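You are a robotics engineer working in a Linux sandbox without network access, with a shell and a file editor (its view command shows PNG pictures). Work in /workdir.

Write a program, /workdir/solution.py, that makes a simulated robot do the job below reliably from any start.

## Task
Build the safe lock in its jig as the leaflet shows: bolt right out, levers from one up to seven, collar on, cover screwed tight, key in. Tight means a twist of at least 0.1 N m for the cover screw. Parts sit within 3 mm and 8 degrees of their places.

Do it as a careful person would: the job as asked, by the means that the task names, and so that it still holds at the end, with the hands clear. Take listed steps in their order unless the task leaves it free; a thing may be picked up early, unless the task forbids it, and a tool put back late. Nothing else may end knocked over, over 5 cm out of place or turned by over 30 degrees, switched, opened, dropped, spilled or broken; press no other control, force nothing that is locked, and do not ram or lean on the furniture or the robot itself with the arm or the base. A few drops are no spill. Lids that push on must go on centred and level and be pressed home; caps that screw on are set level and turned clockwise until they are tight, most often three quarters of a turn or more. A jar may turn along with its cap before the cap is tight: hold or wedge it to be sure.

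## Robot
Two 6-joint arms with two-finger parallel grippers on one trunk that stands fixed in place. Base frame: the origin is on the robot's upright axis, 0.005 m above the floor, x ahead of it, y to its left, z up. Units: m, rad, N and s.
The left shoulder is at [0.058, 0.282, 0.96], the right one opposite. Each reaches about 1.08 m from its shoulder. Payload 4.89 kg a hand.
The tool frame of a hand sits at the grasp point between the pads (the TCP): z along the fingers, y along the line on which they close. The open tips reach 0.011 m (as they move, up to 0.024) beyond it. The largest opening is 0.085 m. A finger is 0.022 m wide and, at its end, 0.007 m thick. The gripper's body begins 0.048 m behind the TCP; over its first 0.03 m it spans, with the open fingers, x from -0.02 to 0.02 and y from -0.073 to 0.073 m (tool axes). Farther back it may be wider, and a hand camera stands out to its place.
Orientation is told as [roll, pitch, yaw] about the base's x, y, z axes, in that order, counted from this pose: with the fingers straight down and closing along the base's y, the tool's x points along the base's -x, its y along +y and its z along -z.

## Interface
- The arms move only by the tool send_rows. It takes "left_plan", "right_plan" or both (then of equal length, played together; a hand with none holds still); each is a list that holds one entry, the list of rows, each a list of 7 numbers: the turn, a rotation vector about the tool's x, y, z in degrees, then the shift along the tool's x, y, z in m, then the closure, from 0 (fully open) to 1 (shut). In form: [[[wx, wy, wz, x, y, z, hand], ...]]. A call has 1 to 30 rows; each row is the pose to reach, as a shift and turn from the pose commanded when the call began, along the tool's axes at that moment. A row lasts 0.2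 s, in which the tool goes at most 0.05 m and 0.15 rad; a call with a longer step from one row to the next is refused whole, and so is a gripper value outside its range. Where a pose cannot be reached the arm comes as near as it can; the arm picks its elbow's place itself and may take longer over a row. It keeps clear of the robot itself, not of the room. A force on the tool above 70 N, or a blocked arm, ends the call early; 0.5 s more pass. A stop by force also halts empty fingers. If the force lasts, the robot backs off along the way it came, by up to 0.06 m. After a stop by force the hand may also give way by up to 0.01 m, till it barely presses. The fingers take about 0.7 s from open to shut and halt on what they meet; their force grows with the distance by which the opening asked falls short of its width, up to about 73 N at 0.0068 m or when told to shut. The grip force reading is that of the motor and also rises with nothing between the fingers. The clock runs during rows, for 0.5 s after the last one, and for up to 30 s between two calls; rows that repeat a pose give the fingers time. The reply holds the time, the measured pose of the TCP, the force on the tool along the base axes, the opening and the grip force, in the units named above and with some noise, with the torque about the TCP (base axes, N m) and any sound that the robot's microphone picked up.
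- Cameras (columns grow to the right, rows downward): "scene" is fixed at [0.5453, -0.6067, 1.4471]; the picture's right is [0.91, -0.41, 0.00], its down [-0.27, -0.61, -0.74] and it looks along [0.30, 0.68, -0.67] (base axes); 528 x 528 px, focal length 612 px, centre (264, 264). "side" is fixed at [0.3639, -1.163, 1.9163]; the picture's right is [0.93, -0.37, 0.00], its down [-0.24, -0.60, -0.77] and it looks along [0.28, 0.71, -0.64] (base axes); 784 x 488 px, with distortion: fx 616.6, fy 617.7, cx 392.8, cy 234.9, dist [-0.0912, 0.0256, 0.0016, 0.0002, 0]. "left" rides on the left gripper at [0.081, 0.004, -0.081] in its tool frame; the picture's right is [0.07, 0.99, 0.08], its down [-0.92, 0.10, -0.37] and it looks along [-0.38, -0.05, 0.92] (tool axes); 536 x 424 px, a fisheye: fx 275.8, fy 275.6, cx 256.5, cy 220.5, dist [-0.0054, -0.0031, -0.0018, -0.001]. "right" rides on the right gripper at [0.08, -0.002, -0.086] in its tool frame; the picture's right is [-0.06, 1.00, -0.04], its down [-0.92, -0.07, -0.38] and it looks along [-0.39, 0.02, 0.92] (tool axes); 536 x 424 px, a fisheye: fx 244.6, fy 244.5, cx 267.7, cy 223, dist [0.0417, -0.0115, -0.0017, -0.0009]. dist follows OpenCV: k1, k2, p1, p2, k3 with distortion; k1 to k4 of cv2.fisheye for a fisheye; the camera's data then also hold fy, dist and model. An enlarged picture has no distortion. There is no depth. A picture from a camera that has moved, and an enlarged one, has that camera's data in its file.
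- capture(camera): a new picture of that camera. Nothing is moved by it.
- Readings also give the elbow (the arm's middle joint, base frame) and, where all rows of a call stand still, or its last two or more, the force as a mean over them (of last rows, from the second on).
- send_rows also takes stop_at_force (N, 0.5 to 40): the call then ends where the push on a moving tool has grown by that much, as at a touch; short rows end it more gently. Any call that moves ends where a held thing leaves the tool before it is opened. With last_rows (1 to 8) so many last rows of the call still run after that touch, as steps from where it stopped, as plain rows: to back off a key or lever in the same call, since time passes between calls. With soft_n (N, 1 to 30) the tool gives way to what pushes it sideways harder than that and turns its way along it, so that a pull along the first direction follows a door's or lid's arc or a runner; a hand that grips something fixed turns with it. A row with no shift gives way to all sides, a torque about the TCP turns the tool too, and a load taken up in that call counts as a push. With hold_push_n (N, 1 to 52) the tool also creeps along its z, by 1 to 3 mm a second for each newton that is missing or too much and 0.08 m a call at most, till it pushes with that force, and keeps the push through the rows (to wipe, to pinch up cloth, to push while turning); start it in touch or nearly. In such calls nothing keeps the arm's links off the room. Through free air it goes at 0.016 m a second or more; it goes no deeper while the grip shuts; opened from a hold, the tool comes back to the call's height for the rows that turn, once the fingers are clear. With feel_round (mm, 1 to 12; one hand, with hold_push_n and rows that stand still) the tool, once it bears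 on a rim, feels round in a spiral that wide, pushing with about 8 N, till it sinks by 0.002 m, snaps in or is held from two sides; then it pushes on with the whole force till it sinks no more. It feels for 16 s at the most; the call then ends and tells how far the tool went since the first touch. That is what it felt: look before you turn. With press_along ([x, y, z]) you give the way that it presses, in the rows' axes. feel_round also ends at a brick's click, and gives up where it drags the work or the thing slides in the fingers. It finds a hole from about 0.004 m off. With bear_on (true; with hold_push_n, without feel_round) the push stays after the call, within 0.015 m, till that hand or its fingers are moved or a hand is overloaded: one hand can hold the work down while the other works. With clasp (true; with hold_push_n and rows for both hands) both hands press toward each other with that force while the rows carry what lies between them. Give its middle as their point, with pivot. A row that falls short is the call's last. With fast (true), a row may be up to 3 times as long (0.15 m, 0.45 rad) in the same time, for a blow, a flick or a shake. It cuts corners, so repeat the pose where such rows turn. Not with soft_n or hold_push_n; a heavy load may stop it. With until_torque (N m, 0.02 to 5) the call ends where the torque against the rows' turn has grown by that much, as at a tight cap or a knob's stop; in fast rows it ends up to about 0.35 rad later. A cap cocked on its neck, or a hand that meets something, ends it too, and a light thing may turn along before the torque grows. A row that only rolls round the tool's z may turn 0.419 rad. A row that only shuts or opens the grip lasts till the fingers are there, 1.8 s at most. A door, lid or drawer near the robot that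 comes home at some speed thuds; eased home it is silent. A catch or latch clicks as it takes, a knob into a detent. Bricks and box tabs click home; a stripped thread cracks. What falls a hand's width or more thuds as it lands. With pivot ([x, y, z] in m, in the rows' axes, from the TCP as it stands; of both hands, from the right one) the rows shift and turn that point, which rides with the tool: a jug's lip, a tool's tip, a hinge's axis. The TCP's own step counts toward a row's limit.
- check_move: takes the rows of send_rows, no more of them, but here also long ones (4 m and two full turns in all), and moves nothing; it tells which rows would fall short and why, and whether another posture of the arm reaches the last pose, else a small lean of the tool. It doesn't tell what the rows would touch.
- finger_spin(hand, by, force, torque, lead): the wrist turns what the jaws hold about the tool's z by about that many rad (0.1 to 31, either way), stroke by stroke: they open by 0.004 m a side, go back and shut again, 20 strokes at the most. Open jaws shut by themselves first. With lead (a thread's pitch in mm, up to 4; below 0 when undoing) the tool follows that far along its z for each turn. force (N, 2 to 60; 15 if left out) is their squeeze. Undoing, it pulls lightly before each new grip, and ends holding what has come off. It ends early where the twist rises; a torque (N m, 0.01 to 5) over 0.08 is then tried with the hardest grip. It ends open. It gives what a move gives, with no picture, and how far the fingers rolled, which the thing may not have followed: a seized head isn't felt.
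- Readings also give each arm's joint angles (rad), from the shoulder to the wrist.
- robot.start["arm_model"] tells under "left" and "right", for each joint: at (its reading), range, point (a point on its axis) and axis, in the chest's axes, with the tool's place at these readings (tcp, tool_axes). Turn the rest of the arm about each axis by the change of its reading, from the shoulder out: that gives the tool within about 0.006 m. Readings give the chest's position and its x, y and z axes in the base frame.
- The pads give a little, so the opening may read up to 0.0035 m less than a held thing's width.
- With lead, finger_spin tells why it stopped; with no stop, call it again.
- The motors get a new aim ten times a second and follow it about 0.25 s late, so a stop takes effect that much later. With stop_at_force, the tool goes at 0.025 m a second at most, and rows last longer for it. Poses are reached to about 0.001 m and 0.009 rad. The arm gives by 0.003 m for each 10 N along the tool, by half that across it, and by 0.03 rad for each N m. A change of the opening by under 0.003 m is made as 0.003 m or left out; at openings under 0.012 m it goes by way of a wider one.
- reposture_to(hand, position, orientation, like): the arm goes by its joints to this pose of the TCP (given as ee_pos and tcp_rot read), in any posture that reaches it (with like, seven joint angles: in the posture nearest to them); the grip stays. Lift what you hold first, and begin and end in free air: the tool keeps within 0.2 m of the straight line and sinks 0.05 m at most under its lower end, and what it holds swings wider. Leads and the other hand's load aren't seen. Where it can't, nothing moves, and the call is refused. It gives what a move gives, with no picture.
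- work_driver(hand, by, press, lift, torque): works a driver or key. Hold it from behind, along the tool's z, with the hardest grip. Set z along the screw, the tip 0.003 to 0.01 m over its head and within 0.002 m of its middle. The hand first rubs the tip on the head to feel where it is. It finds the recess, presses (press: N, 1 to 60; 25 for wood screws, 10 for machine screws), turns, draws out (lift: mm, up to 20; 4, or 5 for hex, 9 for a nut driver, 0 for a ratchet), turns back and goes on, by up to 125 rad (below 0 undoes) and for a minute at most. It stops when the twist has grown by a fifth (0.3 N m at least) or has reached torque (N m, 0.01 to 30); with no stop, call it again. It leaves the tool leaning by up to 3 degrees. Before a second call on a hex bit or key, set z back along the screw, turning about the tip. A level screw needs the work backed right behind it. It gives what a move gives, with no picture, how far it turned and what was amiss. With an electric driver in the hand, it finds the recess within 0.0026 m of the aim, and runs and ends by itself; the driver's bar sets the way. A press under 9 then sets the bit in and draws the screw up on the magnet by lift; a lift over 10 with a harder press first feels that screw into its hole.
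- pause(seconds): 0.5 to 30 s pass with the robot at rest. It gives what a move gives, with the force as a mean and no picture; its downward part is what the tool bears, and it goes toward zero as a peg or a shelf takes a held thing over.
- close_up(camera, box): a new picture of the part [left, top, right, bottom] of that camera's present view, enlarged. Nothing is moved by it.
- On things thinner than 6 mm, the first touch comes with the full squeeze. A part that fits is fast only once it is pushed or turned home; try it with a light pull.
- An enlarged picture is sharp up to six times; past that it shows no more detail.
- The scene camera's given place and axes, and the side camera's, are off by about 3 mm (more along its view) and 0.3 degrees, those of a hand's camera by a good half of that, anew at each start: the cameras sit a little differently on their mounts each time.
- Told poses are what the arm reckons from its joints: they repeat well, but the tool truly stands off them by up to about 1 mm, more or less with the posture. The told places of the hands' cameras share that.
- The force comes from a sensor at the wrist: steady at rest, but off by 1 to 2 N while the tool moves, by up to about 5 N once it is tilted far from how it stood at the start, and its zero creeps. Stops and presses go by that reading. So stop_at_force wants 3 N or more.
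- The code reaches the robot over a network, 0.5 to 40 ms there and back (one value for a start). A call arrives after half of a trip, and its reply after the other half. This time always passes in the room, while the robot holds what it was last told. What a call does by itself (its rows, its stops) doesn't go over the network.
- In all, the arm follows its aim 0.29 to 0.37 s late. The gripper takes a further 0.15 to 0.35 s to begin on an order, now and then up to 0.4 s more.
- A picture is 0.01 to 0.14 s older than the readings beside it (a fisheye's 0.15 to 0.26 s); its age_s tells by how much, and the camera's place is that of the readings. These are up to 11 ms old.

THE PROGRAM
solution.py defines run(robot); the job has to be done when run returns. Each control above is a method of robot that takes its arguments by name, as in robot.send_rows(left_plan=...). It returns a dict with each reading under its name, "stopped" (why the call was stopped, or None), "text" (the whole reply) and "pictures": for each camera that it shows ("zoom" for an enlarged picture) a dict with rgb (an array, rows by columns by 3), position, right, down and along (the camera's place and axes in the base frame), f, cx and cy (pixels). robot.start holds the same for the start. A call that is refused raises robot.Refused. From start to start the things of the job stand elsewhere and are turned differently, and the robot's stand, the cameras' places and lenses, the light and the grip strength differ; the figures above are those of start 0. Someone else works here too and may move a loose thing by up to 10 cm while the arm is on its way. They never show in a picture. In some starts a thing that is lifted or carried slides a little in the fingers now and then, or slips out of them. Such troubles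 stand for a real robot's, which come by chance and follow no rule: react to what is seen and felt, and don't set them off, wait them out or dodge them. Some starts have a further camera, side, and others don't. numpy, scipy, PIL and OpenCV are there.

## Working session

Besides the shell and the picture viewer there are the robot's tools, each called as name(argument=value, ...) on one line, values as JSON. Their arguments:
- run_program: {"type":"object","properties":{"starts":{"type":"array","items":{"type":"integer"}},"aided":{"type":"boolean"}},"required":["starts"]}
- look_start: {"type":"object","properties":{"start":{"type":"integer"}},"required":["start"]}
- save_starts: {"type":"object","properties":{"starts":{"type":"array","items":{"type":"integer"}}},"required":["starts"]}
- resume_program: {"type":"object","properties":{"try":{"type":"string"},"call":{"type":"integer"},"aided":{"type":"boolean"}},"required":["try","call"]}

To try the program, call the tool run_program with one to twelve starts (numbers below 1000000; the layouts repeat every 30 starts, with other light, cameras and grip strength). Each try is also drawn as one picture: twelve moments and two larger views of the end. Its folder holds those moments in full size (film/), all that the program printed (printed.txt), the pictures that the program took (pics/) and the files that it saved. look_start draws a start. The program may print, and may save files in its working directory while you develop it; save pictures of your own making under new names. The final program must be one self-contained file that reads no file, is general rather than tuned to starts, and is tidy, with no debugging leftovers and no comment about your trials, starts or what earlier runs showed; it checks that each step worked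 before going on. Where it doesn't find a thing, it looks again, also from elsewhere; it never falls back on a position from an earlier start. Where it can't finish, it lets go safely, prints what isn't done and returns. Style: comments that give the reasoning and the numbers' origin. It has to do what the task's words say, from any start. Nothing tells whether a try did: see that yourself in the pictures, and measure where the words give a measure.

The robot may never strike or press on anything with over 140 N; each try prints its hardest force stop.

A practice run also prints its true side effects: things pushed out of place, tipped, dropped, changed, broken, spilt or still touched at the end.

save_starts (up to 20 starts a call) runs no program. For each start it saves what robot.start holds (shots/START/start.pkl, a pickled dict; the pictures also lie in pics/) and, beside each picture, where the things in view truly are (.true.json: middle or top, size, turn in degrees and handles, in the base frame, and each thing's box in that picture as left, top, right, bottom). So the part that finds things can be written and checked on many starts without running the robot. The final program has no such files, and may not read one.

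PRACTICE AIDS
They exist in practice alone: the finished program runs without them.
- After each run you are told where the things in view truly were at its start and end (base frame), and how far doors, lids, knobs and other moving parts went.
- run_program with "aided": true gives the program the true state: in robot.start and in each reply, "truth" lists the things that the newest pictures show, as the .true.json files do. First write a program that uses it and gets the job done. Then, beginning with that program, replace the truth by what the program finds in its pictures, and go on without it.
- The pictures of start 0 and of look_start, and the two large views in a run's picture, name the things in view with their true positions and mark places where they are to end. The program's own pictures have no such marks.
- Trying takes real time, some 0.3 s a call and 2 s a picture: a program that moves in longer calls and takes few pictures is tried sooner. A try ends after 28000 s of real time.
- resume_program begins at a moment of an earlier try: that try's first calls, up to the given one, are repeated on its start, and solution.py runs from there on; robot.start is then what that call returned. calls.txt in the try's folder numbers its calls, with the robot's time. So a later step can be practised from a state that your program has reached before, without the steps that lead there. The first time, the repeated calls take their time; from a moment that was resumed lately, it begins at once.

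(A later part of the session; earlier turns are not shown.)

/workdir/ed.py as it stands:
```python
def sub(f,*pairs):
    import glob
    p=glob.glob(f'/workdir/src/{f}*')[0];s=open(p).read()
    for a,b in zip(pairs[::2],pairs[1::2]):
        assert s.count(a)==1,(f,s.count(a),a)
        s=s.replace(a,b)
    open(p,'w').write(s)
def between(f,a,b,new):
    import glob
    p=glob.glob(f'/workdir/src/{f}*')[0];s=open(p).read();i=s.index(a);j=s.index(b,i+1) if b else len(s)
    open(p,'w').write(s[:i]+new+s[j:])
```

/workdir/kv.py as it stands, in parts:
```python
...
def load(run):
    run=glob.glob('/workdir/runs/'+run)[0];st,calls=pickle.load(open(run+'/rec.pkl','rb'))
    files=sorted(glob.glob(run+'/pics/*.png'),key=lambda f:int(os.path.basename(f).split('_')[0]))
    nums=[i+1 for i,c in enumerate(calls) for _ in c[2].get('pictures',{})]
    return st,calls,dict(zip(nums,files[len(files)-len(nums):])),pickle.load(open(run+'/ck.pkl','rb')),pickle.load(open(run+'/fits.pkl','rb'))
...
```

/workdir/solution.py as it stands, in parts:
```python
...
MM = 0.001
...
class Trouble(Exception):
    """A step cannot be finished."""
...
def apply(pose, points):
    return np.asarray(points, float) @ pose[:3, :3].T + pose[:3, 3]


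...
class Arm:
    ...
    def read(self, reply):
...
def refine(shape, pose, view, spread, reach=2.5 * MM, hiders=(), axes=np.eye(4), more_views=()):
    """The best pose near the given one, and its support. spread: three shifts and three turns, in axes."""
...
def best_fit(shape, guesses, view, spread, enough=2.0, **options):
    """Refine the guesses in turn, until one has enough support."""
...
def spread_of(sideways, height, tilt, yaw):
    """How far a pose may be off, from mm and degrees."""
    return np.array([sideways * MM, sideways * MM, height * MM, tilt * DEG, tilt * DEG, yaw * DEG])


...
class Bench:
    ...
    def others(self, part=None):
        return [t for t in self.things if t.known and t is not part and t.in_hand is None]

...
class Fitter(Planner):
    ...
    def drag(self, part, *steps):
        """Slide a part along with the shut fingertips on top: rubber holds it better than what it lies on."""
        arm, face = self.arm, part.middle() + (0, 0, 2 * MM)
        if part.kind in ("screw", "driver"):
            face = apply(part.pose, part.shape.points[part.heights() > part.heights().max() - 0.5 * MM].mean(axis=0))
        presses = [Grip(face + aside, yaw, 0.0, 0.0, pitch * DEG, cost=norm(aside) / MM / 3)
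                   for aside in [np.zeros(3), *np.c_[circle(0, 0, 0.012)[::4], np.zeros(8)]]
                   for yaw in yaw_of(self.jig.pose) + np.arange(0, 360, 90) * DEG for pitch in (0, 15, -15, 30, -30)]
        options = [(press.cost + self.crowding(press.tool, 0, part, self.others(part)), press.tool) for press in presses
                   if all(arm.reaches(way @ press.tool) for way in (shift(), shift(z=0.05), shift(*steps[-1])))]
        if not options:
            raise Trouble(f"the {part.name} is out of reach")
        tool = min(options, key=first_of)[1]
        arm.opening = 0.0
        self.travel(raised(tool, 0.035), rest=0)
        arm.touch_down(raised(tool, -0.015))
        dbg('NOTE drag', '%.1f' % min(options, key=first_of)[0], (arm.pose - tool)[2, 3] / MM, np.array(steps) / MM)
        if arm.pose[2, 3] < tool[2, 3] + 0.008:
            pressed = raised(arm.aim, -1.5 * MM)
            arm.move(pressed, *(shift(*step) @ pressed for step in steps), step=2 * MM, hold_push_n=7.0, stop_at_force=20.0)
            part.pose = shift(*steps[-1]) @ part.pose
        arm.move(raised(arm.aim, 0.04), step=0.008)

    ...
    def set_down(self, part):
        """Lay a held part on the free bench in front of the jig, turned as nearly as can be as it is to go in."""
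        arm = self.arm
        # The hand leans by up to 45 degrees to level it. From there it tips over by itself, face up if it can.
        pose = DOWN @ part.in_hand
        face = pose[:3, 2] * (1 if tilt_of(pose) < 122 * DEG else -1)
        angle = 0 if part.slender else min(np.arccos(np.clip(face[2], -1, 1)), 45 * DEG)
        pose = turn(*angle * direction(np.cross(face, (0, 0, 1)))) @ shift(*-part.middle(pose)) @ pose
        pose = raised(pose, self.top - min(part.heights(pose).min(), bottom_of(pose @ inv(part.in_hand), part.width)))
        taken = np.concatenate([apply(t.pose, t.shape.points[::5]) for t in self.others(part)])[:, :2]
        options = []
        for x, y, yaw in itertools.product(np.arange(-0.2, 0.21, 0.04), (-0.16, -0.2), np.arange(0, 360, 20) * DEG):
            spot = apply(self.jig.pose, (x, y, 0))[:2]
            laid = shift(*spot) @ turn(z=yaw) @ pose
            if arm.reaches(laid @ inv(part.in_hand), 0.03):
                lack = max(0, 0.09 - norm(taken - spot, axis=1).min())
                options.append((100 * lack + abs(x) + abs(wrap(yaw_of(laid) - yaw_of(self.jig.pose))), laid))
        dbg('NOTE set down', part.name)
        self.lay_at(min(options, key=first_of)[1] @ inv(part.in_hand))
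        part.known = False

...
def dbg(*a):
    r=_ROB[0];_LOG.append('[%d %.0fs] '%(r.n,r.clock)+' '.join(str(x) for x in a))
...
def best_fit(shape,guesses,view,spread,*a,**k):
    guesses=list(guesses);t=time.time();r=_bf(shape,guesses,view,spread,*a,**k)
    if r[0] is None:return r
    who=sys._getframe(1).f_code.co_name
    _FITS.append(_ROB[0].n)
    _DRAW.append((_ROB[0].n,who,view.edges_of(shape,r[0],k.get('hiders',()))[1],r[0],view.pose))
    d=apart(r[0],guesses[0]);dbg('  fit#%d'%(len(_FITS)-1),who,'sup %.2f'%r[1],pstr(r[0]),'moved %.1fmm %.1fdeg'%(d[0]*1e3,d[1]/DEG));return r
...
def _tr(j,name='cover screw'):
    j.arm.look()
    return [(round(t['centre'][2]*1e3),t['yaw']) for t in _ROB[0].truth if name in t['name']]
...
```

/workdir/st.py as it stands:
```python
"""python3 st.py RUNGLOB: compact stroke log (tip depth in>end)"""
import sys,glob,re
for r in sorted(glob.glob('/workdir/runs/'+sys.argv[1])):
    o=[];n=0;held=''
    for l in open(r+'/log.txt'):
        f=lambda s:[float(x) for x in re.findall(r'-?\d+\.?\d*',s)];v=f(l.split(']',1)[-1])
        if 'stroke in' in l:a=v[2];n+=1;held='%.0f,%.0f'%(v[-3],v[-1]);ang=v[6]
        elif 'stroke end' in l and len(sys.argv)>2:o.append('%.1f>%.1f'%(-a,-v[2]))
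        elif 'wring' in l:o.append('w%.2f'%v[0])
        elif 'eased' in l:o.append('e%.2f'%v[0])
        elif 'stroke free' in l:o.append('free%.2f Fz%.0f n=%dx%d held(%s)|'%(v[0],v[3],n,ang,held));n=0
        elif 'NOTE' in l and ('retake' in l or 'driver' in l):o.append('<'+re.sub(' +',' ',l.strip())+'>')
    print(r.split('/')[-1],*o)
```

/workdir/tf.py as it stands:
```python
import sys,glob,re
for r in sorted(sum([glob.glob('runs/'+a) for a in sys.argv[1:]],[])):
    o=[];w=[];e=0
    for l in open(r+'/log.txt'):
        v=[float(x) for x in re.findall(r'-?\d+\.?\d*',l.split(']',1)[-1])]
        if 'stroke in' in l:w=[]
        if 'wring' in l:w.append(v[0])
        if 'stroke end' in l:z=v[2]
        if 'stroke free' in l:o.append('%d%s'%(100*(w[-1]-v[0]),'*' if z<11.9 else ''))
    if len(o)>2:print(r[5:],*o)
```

resume_program(try="042_start121", call=315, aided=true)

```text
start 121: the program ran to its end; ended at 1558 s after 523 calls; force stops 0; side effects: none; picture: runs/045_start121/film.png
truly, at the start (base frame, m): red marked lever middle [0.861, 0.138, 0.754], turned -95.0 degrees; white marked lever middle [0.804, 0.142, 0.754], turned -97.0 degrees; green marked lever middle [0.874, 0.225, 0.754], turned -96.0 degrees; yellow marked lever middle [0.761, 0.238, 0.754], turned -99.0 degrees; blue marked lever middle [0.924, 0.201, 0.753], turned -99.0 degrees; orange marked lever middle [0.813, 0.231, 0.754], turned -97.0 degrees; black marked lever middle [0.758, 0.141, 0.754], turned -85.0 degrees; lever collar middle [0.921, 0.137, 0.755], turned -95.0 degrees; lock bolt middle [0.641, -0.224, 0.746], turned -103.0 degrees; lock cover middle [0.752, -0.252, 0.742], turned 79.0 degrees; safe key middle [0.916, -0.231,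 0.784], turned -95.0 degrees; cover screw middle [0.907, -0.274, 0.762], turned -95.0 degrees; cover screw middle [0.904, -0.317, 0.762], turned -95.0 degrees; stubby screwdriver middle [0.829, -0.375, 0.751], turned 25.0 degrees
truly, at the end (base frame, m): red marked lever middle [0.858, -0.044, 0.754], turned -94.0 degrees; white marked lever middle [0.857, -0.044, 0.756], turned -94.0 degrees; green marked lever middle [0.859, -0.045, 0.759], turned -95.0 degrees; yellow marked lever middle [0.857, -0.044, 0.761], turned -95.0 degrees; blue marked lever middle [0.858, -0.044, 0.763], turned -95.0 degrees; orange marked lever middle [0.857, -0.044, 0.766], turned -95.0 degrees; black marked lever middle [0.858, -0.045, 0.768], turned -95.0 degrees; lever collar middle [0.861, -0.019, 0.771], turned 66.0 degrees; lock bolt middle [0.857, -0.07, 0.762], turned -95.0 degrees; lock cover middle [0.851, -0.053, 0.782], turned -95.0 degrees; safe key middle [0.831, -0.052, 0.793], turned -95.0 degrees; cover screw middle [0.826, -0.003, 0.773], turned -49.0 degrees; cover screw middle [0.876, -0.103, 0.773], turned -86.0 degrees; stubby screwdriver middle [0.828, -0.375, 0.751], turned 27.0 degrees
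The lock is built.
```

```bash
cd /workdir; python3 tf.py '045_*'; grep "stroke free" runs/045_start121/log.txt | cut -c1-100 | tail -5;  python3 st.py 045_start121 | tr '|' '\n' | tail -4 | cut -c1-200; grep "stroke free" runs/044_start151/log.txt
```

```text
045_start121 0* 13* 10* 4* 4* 45* 5* 6* 3* 6* 1* 0* 0* 4* 52*
[411 1340s] stroke free 0.33 [-2.4  -1.76 -2.06] [(773, -49.0), (774, -179.0)]
[434 1384s] stroke free 0.33 [-2.68 -1.73 -3.  ] [(773, -49.0), (774, 4.0)]
[455 1425s] stroke free 0.34 [-2.46 -1.95 -1.52] [(773, -49.0), (774, -176.0)]
[477 1467s] stroke free 0.24 [-1.66 -1.45 -1.98] [(773, -49.0), (773, 11.0)]
[496 1502s] stroke free 0.03 [2.32 0.28 0.41] [(773, -49.0), (773, -86.0)]
 e0.12 w0.14 w0.16 w0.21 w0.28 w0.30 w0.30 w0.39 w0.35 e0.34 free0.34 Fz-2 n=2x190 held(0,4)
 e0.10 w0.13 w0.22 w0.19 w0.21 w0.26 w0.29 w0.24 w0.29 e0.27 free0.24 Fz-2 n=2x190 held(1,3)
 e0.09 w0.14 w0.43 w0.40 w0.55 e0.10 free0.03 Fz0 n=2x190 held(1,3)

[375 710s] stroke free 0.00 [-0.73  0.48 -1.09] [(773, -22.0), (779, 164.0)]
[472 970s] stroke free -0.04 [-1.22  0.6  -1.63] [(773, -22.0), (773, -81.0)]
```

resume_program(try="042_start131", call=731, aided=true)

```text
start 131: the program ran to its end; ended at 2690 s after 561 calls; force stops 0; side effects: none; picture: runs/046_start131/film.png
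truly, at the start (base frame, m): red marked lever middle [0.743, 0.246, 0.76], turned -95.0 degrees; white marked lever middle [0.791, 0.361, 0.76], turned -84.0 degrees; green marked lever middle [0.805, 0.276, 0.76], turned -72.0 degrees; yellow marked lever middle [0.687, 0.35, 0.76], turned -83.0 degrees; blue marked lever middle [0.849, 0.367, 0.76], turned -84.0 degrees; orange marked lever middle [0.736, 0.355, 0.76], turned -84.0 degrees; black marked lever middle [0.692, 0.25, 0.76], turned -84.0 degrees; lever collar middle [0.861, 0.267, 0.761], turned -84.0 degrees; lock bolt middle [0.671, -0.234, 0.752], turned -85.0 degrees; lock cover middle [0.789, -0.163, 0.748], turned -90.0 degrees; safe key middle [0.925, -0.096, 0.789], turned -84.0 degrees; cover screw middle [0.925, -0.138, 0.768], turned -84.0 degrees; cover screw middle [0.929, -0.18, 0.768], turned -84.0 degrees
truly, at the end (base frame, m): red marked lever middle [0.832, 0.078, 0.76], turned -84.0 degrees; white marked lever middle [0.831, 0.078, 0.762], turned -84.0 degrees; green marked lever middle [0.834, 0.077, 0.764], turned -83.0 degrees; yellow marked lever middle [0.832, 0.078, 0.767], turned -84.0 degrees; blue marked lever middle [0.833, 0.077, 0.769], turned -84.0 degrees; orange marked lever middle [0.832, 0.077, 0.771], turned -83.0 degrees; black marked lever middle [0.833, 0.078, 0.774], turned -84.0 degrees; lever collar middle [0.831, 0.102, 0.777], turned 94.0 degrees; lock bolt middle [0.836, 0.054, 0.767], turned -84.0 degrees; lock cover middle [0.826, 0.068, 0.787], turned -84.0 degrees; safe key middle [0.806, 0.066, 0.798], turned -84.0 degrees; cover screw middle [0.794, 0.111, 0.778], turned -102.0 degrees; cover screw middle [0.86, 0.024, 0.778], turned 95.0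 degrees
The lock is built.
```

```bash
cd /workdir; python3 st.py 046_start131 | cut -c1-900; python3 sv.py '046*' | cut -c1-400; python3 - <<'E'
import pickle
st,C=pickle.load(open('/workdir/runs/046_start131/rec.pkl','rb'))
print([[ (t['centre'],t['yaw']) for t in c[2]['truth'] if 'stubby' in t['name']] for c in C if c[2].get('pictures') and c[2].get('truth')][-8:])
E
```

```text
046_start131 <[34 1632s] NOTE astray driver True 14.9s err [-1.3 -1.1 -2.9] yaw -104/-176 tilt 83/22> <[62 1695s] NOTE astray driver True 15.5s err [-0.6 -3.3 -1. ] yaw 133/178 tilt 82/64> <[89 1765s] NOTE astray driver True 16.8s err [-0.8 -3.4 -0.9] yaw 106/179 tilt 82/64> e0.08 w0.09 w0.57 e0.11 free0.09 Fz-3 n=27x100 held(-1,4)| e0.06 w0.09 w0.50 e0.11 free0.09 Fz-3 n=28x100 held(0,4)|
## 046_start131
 11 drag-3.7 b1590,1099,74,47 e.78 FOUND@34(3mm t83/22) pinchr134 drag-2.8 b1740,1395,95 e.76 FOUND@62(3mm t82/64) pinchr76 drag-1.2 b1522,1011,71,58 e.80 FOUND@89(3mm t82/64) pinchr26 gripr-1 gripr0 OK 
 [561 2690s] END scale 
[[([0.857, 0.022, 0.841], -147.0)], [([0.856, 0.024, 0.841], 175.0)], [([0.892, -0.303, 0.756], 62.0)], [([0.892, -0.303, 0.756], 62.0)], [([0.892, -0.303, 0.756], 62.0)], [([0.892, -0.303, 0.756], 62.0)], [([0.892, -0.303, 0.756], 62.0)], [([0.892, -0.303, 0.756], 62.0)]]
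```

```bash
cd /workdir && python3 - <<'E'
from ed import *
sub('i_','''        dbg('NOTE set down', part.name)
''','''        if not options:
            raise Trouble(f"there is no place to lay the {part.name} down")
        dbg('NOTE set down', part.name)
''')
E
cat > final.sh <<'E'
#!/bin/bash
cd /workdir; python3 - <<'P'
import glob,re
parts=[''.join(l for l in open(f) if not l.lstrip().startswith('dbg(')).strip('\n') for f in sorted(glob.glob('src/[a-w]_*.py'))]
open('solution.py','w').write('\n\n\n'.join(parts)+'\n')
P
python3 -m py_compile solution.py; grep -n 'dbg\|pstr\|_tr(' solution.py; wc -l solution.py
E
./final.sh; awk 'length>120{print FILENAME":"NR": "length": "$0}' solution.py; grep -n -i "start [0-9]\|trial\|earlier run\|practice\|truth\|open(\|print(" solution.py; grep -n "#" solution.py | wc -l
```

```text
2144 solution.py
solution.py:195: 126:             whole.points, whole.tangents = np.r_[self.points, apply(pose, shape.points)], np.r_[self.tangents, shape.tangents]
solution.py:873: 124:         return [(size, self.grid[odd][labels == k].mean(axis=0)) for k, size in enumerate(np.bincount(labels)) if size > 30]
solution.py:996: 122:         return [Grip(np.array([96 * unit + 0.012, 0, 3 * MM]), 0.0, 26.9 * unit, gap * MM, pitch, 0, twist, cost=-gap / 4)
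solution.py:1011: 129:         return [Grip(np.array([0, 0, (SCREW - HEAD - 2) * unit]), yaw, 10.2 * unit, 3.5 * MM, pitch) for yaw, pitch in attitudes]
solution.py:1013: 123:         return [Grip(apply(turn(z=yaw), (-2 * shallow * np.sign(pitch), 0, low)) * unit, yaw, 15.4 * unit, 3.5 * MM, pitch,
solution.py:1014: 125:                      cost=shallow, probe=shallow * MM) for yaw, pitch in attitudes for low, shallow in ((-2.5, 0), (1.2, 3))]
solution.py:1048: 125:             for yaw, pitch, gap, offset in itertools.product((0, np.pi), (0, 8, -8, 16, -16, 24, -24), (3, 1.6), (0, 3, -3))]
solution.py:1323: 124:         looks = [(spot, half, 0), *((place, 0.1, 0) for place in other_spots), (spot + (0.03, 0.03, 0), max(half, 0.14), 0)]
solution.py:1342: 121:         """Scored guesses for a thing that is turned by `lie` (a rotation vector, degrees) and rests at a height (mm)."""
solution.py:1367: 123:         """The poses in which a thing may stick in something. The key's socket hides its bit, but takes it only one way."""
solution.py:1374: 121:             t.kind in (thing.kind, "key") and norm((t.middle() - thing.middle(pose))[:2]) < 0.012 for t in self.others())
solution.py:1442: 124:         evidence = sorted(view.evidence_for(thing.shape, pose, hiders, berthed and thing.kind == "lever") for view in views)
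solution.py:1564: 121:         for cost, yaw, dip, roll in sorted((8 * abs(a) + 12 * abs(b) + 5 * abs(np.sin(c)), a, b, c) for a, b, c in ways):
solution.py:1772: 124:             arm.move(pressed, *(shift(*step) @ pressed for step in steps), step=2 * MM, hold_push_n=7.0, stop_at_force=20.0)
solution.py:1848: 124:             return refine(part.shape, best_fit(part.shape, guesses, view, loose, 0.8, **options)[0], view, loose, **options)
solution.py:1990: 121:             bolt.pose, support = best_fit(bolt.shape, guesses, view, spread_of(1, 0.3, 0.3, 1), hiders=self.hiders(bolt))
solution.py:2063: 123:             # The tip sits 3 mm deep in the head. Once it is below the top of a head that is home, the head is within 3 mm.
2142:        print(f"Stopped: {trouble}.")
2144:    print("Not done: " + "; ".join(job.undone()) + "." if job.undone() else "The lock is built.")
118
```

```bash
cd /workdir && cp solution.py /tmp/before.py && python3 - <<'E'
from ed import *
sub('b_','''            whole.points, whole.tangents = np.r_[self.points, apply(pose, shape.points)], np.r_[self.tangents, shape.tangents]
''','''            whole.points = np.r_[self.points, apply(pose, shape.points)]
            whole.tangents = np.r_[self.tangents, shape.tangents]
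''')
sub('f_','''.mean(axis=0)) for k, size in enumerate(np.bincount(labels)) if size > 30]''','''.mean(axis=0))
                for k, size in enumerate(np.bincount(labels)) if size > 30]''')
sub('g_','''gap * MM, pitch, 0, twist, cost=-gap / 4)
                for pitch''','''gap * MM, pitch, 0, twist,
                     cost=-gap / 4)
                for pitch''',
'''3.5 * MM, pitch) for yaw, pitch in attitudes]''','''3.5 * MM, pitch)
                for yaw, pitch in attitudes]''',
''' * unit, yaw, 15.4 * unit, 3.5 * MM, pitch,
                     cost=shallow, probe=shallow * MM) for yaw''',''' * unit, yaw, 15.4 * unit,
                     3.5 * MM, pitch, cost=shallow, probe=shallow * MM)
                for yaw''',
'''            for yaw, pitch, gap, offset in itertools.product((0, np.pi), (0, 8, -8, 16, -16, 24, -24), (3, 1.6), (0, 3, -3))]''',
'''            for yaw, pitch in itertools.product((0, np.pi), (0, 8, -8, 16, -16, 24, -24))
            for gap, offset in itertools.product((3, 1.6), (0, 3, -3))]''')
sub('h_','''for place in other_spots), (spot + (0.03, 0.03, 0), max(half, 0.14), 0)]''','''for place in other_spots),
                 (spot + (0.03, 0.03, 0), max(half, 0.14), 0)]''',
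'''"""Scored guesses for a thing that is turned by `lie` (a rotation vector, degrees) and rests at a height (mm)."""''',
'''"""Scored guesses for a thing turned by `lie` (a rotation vector, degrees) that rests at a height (mm)."""''',
'''"""The poses in which a thing may stick in something. The key's socket hides its bit, but takes it only one way."""''',
'''"""The poses in which a thing may stick in a hole. The key's socket hides its bit, but fits only one way."""''',
''' < 0.012 for t in self.others())''',''' < 0.012
            for t in self.others())''',
'''berthed and thing.kind == "lever") for view in views)''','''berthed and thing.kind == "lever")
                          for view in views)''')
sub('i_',''' + 5 * abs(np.sin(c)), a, b, c) for a, b, c in ways):''',''' + 5 * abs(np.sin(c)), a, b, c)
                                           for a, b, c in ways):''',
'''for step in steps), step=2 * MM, hold_push_n=7.0''','''for step in steps),
                     step=2 * MM, hold_push_n=7.0''',
'''            return refine(part.shape, best_fit(part.shape, guesses, view, loose, 0.8, **options)[0], view, loose, **options)
''','''            rough, _ = best_fit(part.shape, guesses, view, loose, 0.8, **options)
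            return refine(part.shape, rough, view, loose, **options)
''',
'''spread_of(1, 0.3, 0.3, 1), hiders=self.hiders(bolt))''','''spread_of(1, 0.3, 0.3, 1),
                                          hiders=self.hiders(bolt))''')
sub('k_','''            # The tip sits 3 mm deep in the head. Once it is below the top of a head that is home, the head is within 3 mm.
''','''            # The tip sits 3 mm deep in the head. So once it is below the top of a head that is home,
            # the screw is within 3 mm of its seat. Any higher, it cannot be tight.
''')
E
./final.sh; awk 'length>120' solution.py | wc -l; python3 - <<'E'
import ast,difflib
a,b=[ast.unparse(ast.parse(open(f).read())).split('\n') for f in('/tmp/before.py','/workdir/solution.py')]
print('\n'.join(l[:150] for l in difflib.unified_diff(a,b,n=0,lineterm='') if l[0]=='+'))
E
cp -r src old/src_047; cp solution.py old/final_047.py; sed -n '/^class Builder/,$p' solution.py
```

```text
2158 solution.py
0
+++ 
+            whole.points = np.r_[self.points, apply(pose, shape.points)]
+            whole.tangents = np.r_[self.tangents, shape.tangents]
+    return [Grip(np.multiply(point, unit), yaw, width * unit, gap * MM, pitch * DEG, offset=offset * MM, cost=9 - gap / 2, probe=4 * MM, axes=axes_of
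+        """Scored guesses for a thing turned by `lie` (a rotation vector, degrees) that rests at a height (mm)."""
+        """The poses in which a thing may stick in a hole. The key's socket hides its bit, but fits only one way."""
+            rough, _ = best_fit(part.shape, guesses, view, loose, 0.8, **options)
+            return refine(part.shape, rough, view, loose, **options)
class Builder(Fitter):
    """Screwing the cover down with the driver.

    Taken off the bench, the driver points about 30 degrees off the fingers. So the hand leans toward the
    robot, which also extends its reach, and works by swinging about the upright driver.
    """

    def read_twist(self):
        """The torque against turning the driver clockwise."""
        arm = self.arm
        return (arm.torque + np.cross(place_of(arm.pose) - place_of(arm.pose @ self.driver.in_hand), arm.force))[2]

    def ease(self, spot):
        """Turn back into the play of the recess. Under load the tip sticks in it."""
        self.arm.follow(self.arm.arc(self.arm.aim, spot, -0.05), rest=3)

    def wring(self, spot):
        """Turn a screw on in small steps until it is hard to turn. Returns the twist last read."""
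        arm = self.arm
        twist = idle = self.read_twist()
        for _ in range(8):
            rows = arm.arc(arm.aim, spot, 0.09, 0.7 * MM * (arm.force[2] < 8))
            if twist - idle > 1.3 * TIGHT or not arm.reaches(rows[-1]) or arm.follow(rows, rest=3):
                break
            twist = self.read_twist()
        self.ease(spot)
        return twist

    def turn_down(self, screw, angle):
        """From just over a screw: set the driver on, turn it by an angle or until it is tight, and lift it off."""
        arm, tip, spot = self.arm, self.driver.in_hand, place_of(screw.pose)
        hover, twist = arm.aim, None
        arm.touch_down(raised(hover, -0.017))
        # 2 mm more make the push 6 N, and let the tip drop as it finds the recess.
        rows = arm.arc(raised(arm.aim, -2 * MM), spot, angle, PITCH * angle / (2 * np.pi))
        if arm.follow(rows, until_torque=1.1 * TIGHT):
            self.ease(spot)
            # The tip sits 3 mm deep in the head. So once it is below the top of a head that is home,
            # the screw is within 3 mm of its seat. Any higher, it cannot be tight.
            if (arm.pose @ tip)[2, 3] < spot[2] + SCREW * self.unit - screw.proud:
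                twist = self.wring(spot)
        arm.move(raised(arm.aim, (hover - arm.aim)[2, 3]), step=0.004, rest=1 if twist is None else 3)
        if twist is not None:
            screw.tight = twist - self.read_twist() > TIGHT

    def stroke(self, screw, driver):
        """Set the driver on a screw, turn, and swing back. It creeps in the pads, so it is measured each time."""
        arm = self.arm
        hover, angle = self.plan_stroke(arm, driver.in_hand, screw)
        if angle and apart(arm.aim, hover)[0] > 0.01:
            self.travel(hover)
            screw.pose = raised(self.look_at_case() @ screw.seat, screw.proud)
        seen = self.look_at_load(driver, doubtful=True)
        hover, angle = self.plan_stroke(arm, driver.in_hand, screw)
        spot = place_of(screw.pose)
        held = apply(driver.in_hand, (0, 0, 76 * self.unit)) - (0, 0, 13 * MM)  # from the middle of the pads
        if not (seen and angle and norm(held) < 8 * MM):
            self.lay_back(driver)  # to take it anew
            return
        if apart(arm.aim, hover)[1] > 0.15:
            self.travel(hover)
        arm.align(hover, [place_of(driver.in_hand)], 0.6 * MM)
        turned = 0.0
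        for _ in range(3):  # the sensor's drift may end a turn early
            self.turn_down(screw, angle - turned)
            turned = arm.unwound_yaw(hover) - arm.unwound_yaw(arm.aim)
            if screw.tight:
                return
            if turned > angle - 5 * DEG:
                break
        arm.follow(arm.arc(arm.aim, spot, -turned))

    def tighten(self, screw):
        if not self.persist(self.driver, functools.partial(self.stroke, screw), lambda: screw.tight, 70):
            raise Trouble(f"{screw.name} would not come tight")


    # -- the whole job

    def build(self):
        self.survey()
        for part in (self.bolt, *self.levers, self.collar):
            self.fit(part)
        self.shoot_bolt()
        for part in (self.cover, *self.screws):
            self.fit(part)
        self.find([self.driver], apply(self.jig.pose, (0.37, -0.02, 0)), 0.17)
        for screw in self.screws:
            self.tighten(screw)
        self.fit(self.driver)
        self.fit(self.key)

    def withdraw(self):
        """Lay down whatever is still held, and take both hands clear."""
        for arm in sorted((self.left, self.right), key=lambda arm: arm is not self.arm):
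            self.arm = arm
            with contextlib.suppress(Trouble, Slipped, self.robot.Refused):
                if arm.load:
                    (self.lay_back if arm.load is self.driver else self.set_down)(arm.load)
            with contextlib.suppress(Trouble, self.robot.Refused):
                if arm.load:
                    self.let_go(arm)
                self.park(arm)

    def undone(self):
        if not self.parts:
            return ["the lock is not begun"]
        return ([f"{part.name} is not in place" for part in self.parts if not part.seated]
                + [f"{screw.name} is not tight" for screw in self.screws if not screw.tight]
                + ["the screwdriver is not back"] * (self.driver.home is not None and not self.driver.seated))


def run(robot):
    job = Builder(robot)
    try:
        job.build()
    except (Trouble, robot.Refused) as trouble:
        print(f"Stopped: {trouble}.")
    job.withdraw()
    print("Not done: " + "; ".join(job.undone()) + "." if job.undone() else "The lock is built.")
```

```bash
cd /workdir && python3 - <<'E'
from ed import *
sub('k_','''tight")


    # -- the whole''','''tight")

    # -- the whole''')
E
./final.sh; python3 - <<'E'
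import re
s=open('/workdir/solution.py').read()
print(re.findall(r'\n\n\n +.*',s),re.findall(r'\n\n\n\n.*',s),re.findall(r'.* \n',s))
E
cp solution.py old/final_047.py; cp src/k_screws.py old/src_047/
```

```text
2158 solution.py
['\n\n\n    # -- the whole job'] [] []Traceback (most recent call last):
  File "<stdin>", line 2, in <module>
  File "/workdir/ed.py", line 5, in sub
    assert s.count(a)==1,(f,s.count(a),a)
           ^^^^^^^^^^^^^
AssertionError: ('k_', 0, 'tight")\n\n\n    # -- the whole')
```

run_program(starts=[20,21,22,23,24,25,26,27,28,29])

```text
start 20: the program ran to its end; ended at 1354 s after 732 calls; force stops 0; side effects: none; picture: runs/047_start20/film.png
truly, at the start (base frame, m): red marked lever middle [0.921, 0.335, 0.759], turned -88.0 degrees; white marked lever middle [0.752, 0.328, 0.759], turned -89.0 degrees; green marked lever middle [0.808, 0.337, 0.759], turned 100.0 degrees; yellow marked lever middle [0.872, 0.246, 0.759], turned 90.0 degrees; blue marked lever middle [0.865, 0.316, 0.759], turned 85.0 degrees; orange marked lever middle [0.75, 0.256, 0.759], turned 108.0 degrees; black marked lever middle [0.818, 0.253, 0.759], turned -102.0 degrees; lever collar middle [0.924, 0.238, 0.76], turned -88.0 degrees; lock bolt middle [0.735, -0.117, 0.752], turned 29.0 degrees; lock cover middle [0.854, -0.209, 0.747], turned -109.0 degrees; safe key middle [0.961, -0.128, 0.789], turned -88.0 degrees; cover screw middle [0.96, -0.171, 0.768], turned -88.0 degrees; cover screw middle [0.961, -0.214, 0.768], turned -88.0 degrees; stubby screwdriver middle [0.736, -0.276, 0.756], turned -8.0 degrees
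truly, at the end (base frame, m): red marked lever middle [0.883, 0.052, 0.759], turned -88.0 degrees; white marked lever middle [0.882, 0.052, 0.761], turned -88.0 degrees; green marked lever middle [0.884, 0.052, 0.764], turned -88.0 degrees; yellow marked lever middle [0.882, 0.052, 0.766], turned -88.0 degrees; blue marked lever middle [0.884, 0.051, 0.769], turned -88.0 degrees; orange marked lever middle [0.881, 0.052, 0.771], turned -88.0 degrees; black marked lever middle [0.883, 0.051, 0.773], turned -88.0 degrees; lever collar middle [0.883, 0.076, 0.776], turned -162.0 degrees; lock bolt middle [0.885, 0.026, 0.767], turned -88.0 degrees; lock cover middle [0.877, 0.042, 0.787], turned -88.0 degrees; safe key middle [0.858, 0.041, 0.798], turned -88.0 degrees; cover screw middle [0.846, 0.088, 0.778], turned 101.0 degrees; cover screw middle [0.908, -0.005, 0.778], turned 123.0 degrees; stubby screwdriver middle [0.734, -0.273, 0.756], turned -8.0 degrees
The lock is built.

start 21: the program ran to its end; ended at 1204 s after 663 calls; force stops 0; side effects: none; picture: runs/047_start21/film.png
truly, at the start (base frame, m): red marked lever middle [0.743, 0.302, 0.759], turned -84.0 degrees; white marked lever middle [0.697, 0.287, 0.759], turned 97.0 degrees; green marked lever middle [0.805, 0.373, 0.759], turned -81.0 degrees; yellow marked lever middle [0.686, 0.375, 0.759], turned -94.0 degrees; blue marked lever middle [0.856, 0.4, 0.759], turned -90.0 degrees; orange marked lever middle [0.796, 0.298, 0.759], turned 100.0 degrees; black marked lever middle [0.738, 0.383, 0.759], turned -96.0 degrees; lever collar middle [0.858, 0.295, 0.76], turned -88.0 degrees; lock bolt middle [0.642, -0.105, 0.751], turned 140.0 degrees; lock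 cover middle [0.807, -0.106, 0.747], turned -112.0 degrees; safe key middle [0.897, -0.072, 0.788], turned -88.0 degrees; cover screw middle [0.895, -0.114, 0.767], turned -88.0 degrees; cover screw middle [0.897, -0.156, 0.767], turned -88.0 degrees; stubby screwdriver middle [0.762, -0.26, 0.755], turned 4.0 degrees
truly, at the end (base frame, m): red marked lever middle [0.817, 0.108, 0.759], turned -88.0 degrees; white marked lever middle [0.815, 0.108, 0.761], turned -88.0 degrees; green marked lever middle [0.818, 0.107, 0.763], turned -88.0 degrees; yellow marked lever middle [0.817, 0.108, 0.765], turned -88.0 degrees; blue marked lever middle [0.818, 0.108, 0.768], turned -87.0 degrees; orange marked lever middle [0.816, 0.108, 0.77], turned -88.0 degrees; black marked lever middle [0.817, 0.107, 0.772], turned -88.0 degrees; lever collar middle [0.817, 0.132, 0.776], turned 125.0 degrees; lock bolt middle [0.819, 0.082, 0.766], turned -88.0 degrees; lock cover middle [0.812, 0.098, 0.786], turned -88.0 degrees; safe key middle [0.793, 0.097, 0.797], turned -87.0 degrees; cover screw middle [0.842, 0.052, 0.777], turned 79.0 degrees; cover screw middle [0.781, 0.144, 0.777], turned -40.0 degrees; stubby screwdriver middle [0.762, -0.26, 0.755], turned 3.0 degrees
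The lock is built.

start 22: the program ran to its end; ended at 1164 s after 646 calls; force stops 0; side effects: none; picture: runs/047_start22/film.png
truly, at the start (base frame, m): red marked lever middle [0.898, 0.244, 0.765], turned -87.0 degrees; white marked lever middle [0.842, 0.244, 0.765], turned -93.0 degrees; green marked lever middle [0.793, 0.235, 0.765], turned 91.0 degrees; yellow marked lever middle [0.732, 0.244, 0.765], turned -86.0 degrees; blue marked lever middle [0.791, 0.14, 0.765], turned -94.0 degrees; orange marked lever middle [0.849, 0.156, 0.765], turned 98.0 degrees; black marked lever middle [0.74, 0.155, 0.765], turned -85.0 degrees; lever collar middle [0.909, 0.156, 0.766], turned -86.0 degrees; lock bolt middle [0.734, -0.333, 0.758], turned 109.0 degrees; lock cover middle [0.829, -0.252, 0.753], turned 89.0 degrees; safe key middle [0.959, -0.207, 0.797], turned -86.0 degrees; cover screw middle [0.959, -0.251, 0.774], turned -86.0 degrees; cover screw middle [0.962, -0.295, 0.774], turned -86.0 degrees
truly, at the end (base frame, m): red marked lever middle [0.874, -0.032, 0.766], turned -86.0 degrees; white marked lever middle [0.874, -0.033, 0.768], turned -83.0 degrees; green marked lever middle [0.875, -0.032, 0.771], turned -86.0 degrees; yellow marked lever middle [0.873, -0.032, 0.773], turned -86.0 degrees; blue marked lever middle [0.875, -0.032, 0.775], turned -85.0 degrees; orange marked lever middle [0.874, -0.032, 0.778], turned -86.0 degrees; black marked lever middle [0.875, -0.032, 0.78], turned -86.0 degrees; lever collar middle [0.874, -0.007, 0.784], turned -128.0 degrees; lock bolt middle [0.878, -0.058, 0.774], turned -86.0 degrees; lock cover middle [0.869, -0.042, 0.794], turned -86.0 degrees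; safe key middle [0.847, -0.043, 0.806], turned -86.0 degrees; cover screw middle [0.903, -0.089, 0.785], turned 13.0 degrees
The lock is built.

start 23: the program ran to its end; ended at 1225 s after 678 calls; force stops 0; side effects: none; picture: runs/047_start23/film.png
truly, at the start (base frame, m): red marked lever middle [0.805, 0.164, 0.766], turned -93.0 degrees; white marked lever middle [0.864, 0.262, 0.766], turned -93.0 degrees; green marked lever middle [0.75, 0.167, 0.766], turned 89.0 degrees; yellow marked lever middle [0.856, 0.156, 0.766], turned -95.0 degrees; blue marked lever middle [0.76, 0.253, 0.766], turned 99.0 degrees; orange marked lever middle [0.811, 0.261, 0.766], turned -92.0 degrees; black marked lever middle [0.917, 0.254, 0.766], turned -98.0 degrees; lever collar middle [0.919, 0.159, 0.767], turned -93.0 degrees; lock bolt middle [0.67, -0.289, 0.758], turned 95.0 degrees; lock cover middle [0.763, -0.265, 0.754], turned -84.0 degrees; safe key middle [0.926, -0.209, 0.796], turned -93.0 degrees; cover screw middle [0.921, -0.252, 0.774], turned -93.0 degrees; cover screw middle [0.919, -0.295, 0.774], turned -93.0 degrees; stubby screwdriver middle [0.908, -0.408, 0.762], turned -87.0 degrees
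truly, at the end (base frame, m): red marked lever middle [0.863, -0.024, 0.766], turned -92.0 degrees; white marked lever middle [0.861, -0.024, 0.768], turned -92.0 degrees; green marked lever middle [0.864, -0.024, 0.771], turned -92.0 degrees; yellow marked lever middle [0.862, -0.024, 0.773], turned -93.0 degrees; blue marked lever middle [0.863, -0.024, 0.775], turned -93.0 degrees; orange marked lever middle [0.861, -0.024, 0.778], turned -93.0 degrees; black marked lever middle [0.863, -0.025, 0.78], turned -92.0 degrees; lever collar middle [0.865, 0.001, 0.783], turned -160.0 degrees; lock bolt middle [0.863, -0.05, 0.774], turned -93.0 degrees; lock cover middle [0.856, -0.033, 0.794], turned -93.0 degrees; safe key middle [0.834, -0.032, 0.806], turned -93.0 degrees; cover screw middle [0.829, 0.016, 0.785], turned 9.0 degrees; cover screw middle [0.883, -0.083, 0.785], turned -19.0 degrees; stubby screwdriver middle [0.91, -0.407, 0.762], turned -74.0 degrees
The lock is built.

start 24: the program ran to its end; ended at 1202 s after 642 calls; force stops 0; side effects: none; picture: runs/047_start24/film.png
truly, at the start (base frame, m): red marked lever middle [0.8, 0.264, 0.761], turned -85.0 degrees; white marked lever middle [0.917, 0.328, 0.761], turned 83.0 degrees; green marked lever middle [0.758, 0.253, 0.761], turned 88.0 degrees; yellow marked lever middle [0.749, 0.343, 0.761], turned -89.0 degrees; blue marked lever middle [0.857, 0.337, 0.761], turned 84.0 degrees; orange marked lever middle [0.867, 0.255, 0.761], turned 91.0 degrees; black marked lever middle [0.804, 0.344, 0.761], turned -89.0 degrees; lever collar middle [0.921, 0.246, 0.762], turned -89.0 degrees; lock bolt middle [0.694, -0.264, 0.754], turned 59.0 degrees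; lock cover middle [0.87, -0.144, 0.749], turned -95.0 degrees; safe key middle [0.954, -0.118, 0.793], turned -89.0 degrees; cover screw middle [0.95, -0.163, 0.771], turned -89.0 degrees; cover screw middle [0.951, -0.208, 0.771], turned -89.0 degrees; stubby screwdriver middle [0.822, -0.299, 0.758], turned 21.0 degrees
truly, at the end (base frame, m): red marked lever middle [0.877, 0.061, 0.762], turned -89.0 degrees; white marked lever middle [0.876, 0.061, 0.764], turned -88.0 degrees; green marked lever middle [0.878, 0.061, 0.767], turned -89.0 degrees; yellow marked lever middle [0.877, 0.061, 0.769], turned -88.0 degrees; blue marked lever middle [0.878, 0.061, 0.772], turned -89.0 degrees; orange marked lever middle [0.876, 0.061, 0.774], turned -89.0 degrees; black marked lever middle [0.877, 0.061, 0.777], turned -89.0 degrees; lever collar middle [0.878, 0.086, 0.78], turned 70.0 degrees; lock bolt middle [0.879, 0.034, 0.77], turned -89.0 degrees; lock cover middle [0.871, 0.05, 0.791], turned -89.0 degrees; safe key middle [0.852, 0.05, 0.803], turned -88.0 degrees; cover screw middle [0.902, 0.001, 0.782], turned 87.0 degrees; cover screw middle [0.84, 0.099, 0.782], turned 64.0 degrees; stubby screwdriver middle [0.822, -0.303, 0.758], turned 19.0 degrees
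The lock is built.

start 25: the program ran to its end; ended at 1068 s after 504 calls; force stops 0; side effects: none; picture: runs/047_start25/film.png
truly, at the start (base frame, m): red marked lever middle [0.802, 0.218, 0.753], turned 81.0 degrees; white marked lever middle [0.804, 0.121, 0.753], turned 90.0 degrees; green marked lever middle [0.917, 0.209, 0.753], turned 86.0 degrees; yellow marked lever middle [0.746, 0.216, 0.753], turned -103.0 degrees; blue marked lever middle [0.849, 0.135, 0.753], turned 93.0 degrees; orange marked lever middle [0.751, 0.123, 0.753], turned 100.0 degrees; black marked lever middle [0.871, 0.249, 0.753], turned 80.0 degrees; lever collar middle [0.912, 0.121, 0.754], turned -94.0 degrees; lock bolt middle [0.678, -0.231, 0.745], turned -106.0 degrees; lock cover middle [0.783, -0.273, 0.741], turned -118.0 degrees; safe key middle [0.909, -0.249, 0.782], turned -94.0 degrees; cover screw middle [0.903, -0.29, 0.761], turned -94.0 degrees; stubby screwdriver middle [0.832, -0.442, 0.749], turned 74.0 degrees
truly, at the end (base frame, m): red marked lever middle [0.85, -0.061, 0.753], turned -94.0 degrees; white marked lever middle [0.849, -0.061, 0.755], turned -94.0 degrees; green marked lever middle [0.851, -0.062, 0.757], turned -95.0 degrees; yellow marked lever middle [0.85, -0.061, 0.76], turned -94.0 degrees; blue marked lever middle [0.851, -0.061, 0.762], turned -94.0 degrees; orange marked lever middle [0.849, -0.061, 0.764], turned -94.0 degrees; black marked lever middle [0.851, -0.062, 0.767], turned -94.0 degrees; lever collar middle [0.853, -0.037, 0.77], turned -161.0 degrees; lock bolt middle [0.85, -0.086, 0.76], turned -94.0 degrees; lock cover middle [0.843, -0.07, 0.78], turned -94.0 degrees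; safe key middle [0.825, -0.069, 0.791], turned -95.0 degrees; cover screw middle [0.819, -0.022, 0.771], turned 32.0 degrees; cover screw middle [0.869, -0.118, 0.771], turned 119.0 degrees; stubby screwdriver middle [0.829, -0.442, 0.749], turned 74.0 degrees
The lock is built.

start 26: the program ran to its end; ended at 1375 s after 757 calls; force stops 0; side effects: none; picture: runs/047_start26/film.png
truly, at the start (base frame, m): red marked lever middle [0.756, 0.235, 0.76], turned -80.0 degrees; white marked lever middle [0.795, 0.348, 0.76], turned -86.0 degrees; green marked lever middle [0.856, 0.356, 0.76], turned 99.0 degrees; yellow marked lever middle [0.691, 0.33, 0.76], turned -78.0 degrees; blue marked lever middle [0.802, 0.255, 0.76], turned 96.0 degrees; orange marked lever middle [0.747, 0.341, 0.76], turned -83.0 degrees; black marked lever middle [0.688, 0.248, 0.76], turned -81.0 degrees; lever collar middle [0.861, 0.253, 0.761], turned -86.0 degrees; lock bolt middle [0.647, -0.154, 0.753], turned -69.0 degrees; lock cover middle [0.773, -0.131, 0.748], turned 12.0 degrees; safe key middle [0.916, -0.111, 0.791], turned -86.0 degrees; cover screw middle [0.914, -0.155, 0.769], turned -86.0 degrees; cover screw middle [0.917, -0.198, 0.769], turned -86.0 degrees; stubby screwdriver middle [0.791, -0.239, 0.757], turned -27.0 degrees
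truly, at the end (base frame, m): red marked lever middle [0.828, 0.064, 0.761], turned -86.0 degrees; white marked lever middle [0.827, 0.064, 0.763], turned -86.0 degrees; green marked lever middle [0.829, 0.064, 0.765], turned -86.0 degrees; yellow marked lever middle [0.828, 0.064, 0.768], turned -86.0 degrees; blue marked lever middle [0.829, 0.064, 0.77], turned -86.0 degrees; orange marked lever middle [0.827, 0.064, 0.773], turned -86.0 degrees; black marked lever middle [0.829, 0.064, 0.775], turned -86.0 degrees; lever collar middle [0.827, 0.089, 0.778], turned 143.0 degrees; lock bolt middle [0.832, 0.038, 0.769], turned -86.0 degrees; lock cover middle [0.822, 0.054, 0.789], turned -86.0 degrees; safe key middle [0.803, 0.052, 0.801], turned -85.0 degrees; cover screw middle [0.856, 0.008, 0.78], turned 180.0 degrees; cover screw middle [0.79, 0.1, 0.78], turned 163.0 degrees; stubby screwdriver middle [0.79, -0.237, 0.757], turned -26.0 degrees
The lock is built.

start 27: the program ran to its end; ended at 580 s after 313 calls; force stops 0; side effects: none; picture: runs/047_start27/film.png
truly, at the start (base frame, m): red marked lever middle [0.719, 0.31, 0.763], turned 77.0 degrees; white marked lever middle [0.831, 0.329, 0.763], turned -87.0 degrees; green marked lever middle [0.782, 0.229, 0.763], turned 78.0 degrees; yellow marked lever middle [0.826, 0.213, 0.763], turned -103.0 degrees; blue marked lever middle [0.894, 0.3, 0.763], turned -90.0 degrees; orange marked lever middle [0.779, 0.319, 0.763], turned -93.0 degrees; black marked lever middle [0.726, 0.222, 0.763], turned -85.0 degrees; lever collar middle [0.889, 0.214, 0.764], turned -93.0 degrees; lock bolt middle [0.655, -0.145, 0.756], turned 54.0 degrees; lock cover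 middle [0.767, -0.204, 0.751], turned -102.0 degrees; safe key middle [0.899, -0.153, 0.795], turned -93.0 degrees; cover screw middle [0.892, -0.197, 0.772], turned -93.0 degrees; cover screw middle [0.89, -0.241, 0.772], turned -93.0 degrees; stubby screwdriver middle [0.63, -0.337, 0.76], turned -42.0 degrees
truly, at the end (base frame, m): red marked lever middle [0.833, 0.032, 0.764], turned -92.0 degrees; white marked lever middle [0.832, 0.032, 0.766], turned -92.0 degrees; green marked lever middle [0.835, 0.031, 0.769], turned -92.0 degrees; yellow marked lever middle [0.832, 0.031, 0.771], turned -92.0 degrees; blue marked lever middle [0.834, 0.032, 0.773], turned -93.0 degrees; orange marked lever middle [0.833, 0.031, 0.776], turned -93.0 degrees; black marked lever middle [0.834, 0.032, 0.778], turned -92.0 degrees; lever collar middle [0.836, 0.056, 0.782], turned -35.0 degrees; lock bolt middle [0.834, 0.005, 0.772], turned -93.0 degrees; lock cover middle [0.827, 0.022, 0.793], turned -93.0 degrees; safe key middle [0.899, -0.153, 0.795], turned -93.0 degrees; cover screw middle [0.854, -0.029, 0.788], turned 165.0 degrees; cover screw middle [0.799, 0.072, 0.788], turned -173.0 degrees; stubby screwdriver middle [0.63, -0.337, 0.76], turned -42.0 degrees
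Stopped: the driver is out of reach.
Not done: key is not in place; screw 1 is not tight; screw 2 is not tight.

start 28: the program ran to its end; ended at 1185 s after 642 calls; force stops 0; side effects: none; picture: runs/047_start28/film.png
truly, at the start (base frame, m): red marked lever middle [0.839, 0.281, 0.749], turned 96.0 degrees; white marked lever middle [0.74, 0.156, 0.749], turned 101.0 degrees; green marked lever middle [0.775, 0.258, 0.749], turned -92.0 degrees; yellow marked lever middle [0.723, 0.257, 0.749], turned -87.0 degrees; blue marked lever middle [0.792, 0.157, 0.749], turned -87.0 degrees; orange marked lever middle [0.84, 0.195, 0.749], turned -84.0 degrees; black marked lever middle [0.89, 0.268, 0.749], turned -84.0 degrees; lever collar middle [0.902, 0.182, 0.75], turned -84.0 degrees; lock bolt middle [0.735, -0.314, 0.742], turned 98.0 degrees; lock cover middle [0.837, -0.269, 0.737], turned -67.0 degrees; safe key middle [0.963, -0.181, 0.779], turned -84.0 degrees; cover screw middle [0.964, -0.224, 0.758], turned -84.0 degrees; cover screw middle [0.968, -0.267, 0.758], turned -84.0 degrees
truly, at the end (base frame, m): red marked lever middle [0.873, -0.008, 0.749], turned -84.0 degrees; white marked lever middle [0.871, -0.007, 0.752], turned -84.0 degrees; green marked lever middle [0.874, -0.007, 0.754], turned -84.0 degrees; yellow marked lever middle [0.871, -0.007, 0.756], turned -86.0 degrees; blue marked lever middle [0.873, -0.008, 0.759], turned -84.0 degrees; orange marked lever middle [0.872, -0.008, 0.761], turned -84.0 degrees; black marked lever middle [0.873, -0.007, 0.763], turned -84.0 degrees; lever collar middle [0.871, 0.017, 0.767], turned 133.0 degrees; lock bolt middle [0.877, -0.032, 0.757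], turned -84.0 degrees; lock cover middle [0.867, -0.018, 0.777], turned -84.0 degrees; safe key middle [0.848, -0.02, 0.789], turned -85.0 degrees; cover screw middle [0.901, -0.062, 0.768], turned 177.0 degrees; cover screw middle [0.834, 0.027, 0.768], turned -68.0 degrees; stubby screwdriver middle [0.902, -0.394, 0.746], turned -11.0 degrees
The lock is built.

start 29: the program ran to its end; ended at 1476 s after 802 calls; force stops 0; side effects: none; picture: runs/047_start29/film.png
truly, at the start (base frame, m): red marked lever middle [0.782, 0.166, 0.763], turned -84.0 degrees; white marked lever middle [0.835, 0.262, 0.763], turned -90.0 degrees; green marked lever middle [0.892, 0.254, 0.763], turned -76.0 degrees; yellow marked lever middle [0.725, 0.237, 0.763], turned -90.0 degrees; blue marked lever middle [0.776, 0.249, 0.763], turned 85.0 degrees; orange marked lever middle [0.839, 0.163, 0.763], turned 96.0 degrees; black marked lever middle [0.73, 0.161, 0.763], turned -91.0 degrees; lever collar middle [0.9, 0.169, 0.763], turned -85.0 degrees; lock bolt middle [0.729, -0.252, 0.755], turned 90.0 degrees; lock cover middle [0.821, -0.25, 0.75], turned -78.0 degrees; safe key middle [0.96, -0.195, 0.792], turned -85.0 degrees; cover screw middle [0.959, -0.238, 0.771], turned -85.0 degrees; cover screw middle [0.963, -0.28, 0.771], turned -85.0 degrees
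truly, at the end (base frame, m): red marked lever middle [0.869, -0.021, 0.762], turned -85.0 degrees; white marked lever middle [0.868, -0.02, 0.765], turned -84.0 degrees; green marked lever middle [0.871, -0.02, 0.767], turned -84.0 degrees; yellow marked lever middle [0.869, -0.02, 0.769], turned -84.0 degrees; blue marked lever middle [0.87, -0.021, 0.772], turned -84.0 degrees; orange marked lever middle [0.868, -0.021, 0.774], turned -85.0 degrees; black marked lever middle [0.869, -0.021, 0.776], turned -85.0 degrees; lever collar middle [0.868, 0.003, 0.779], turned -156.0 degrees; lock bolt middle [0.873, -0.045, 0.77], turned -85.0 degrees; lock cover middle [0.863, -0.031, 0.79], turned -84.0 degrees; safe key middle [0.843, -0.034, 0.801], turned -85.0 degrees; cover screw middle [0.831, 0.014, 0.781], turned 28.0 degrees; cover screw middle [0.897, -0.075, 0.781], turned -119.0 degrees; stubby screwdriver middle [0.828, -0.378, 0.759], turned 39.0 degrees
The lock is built.
```

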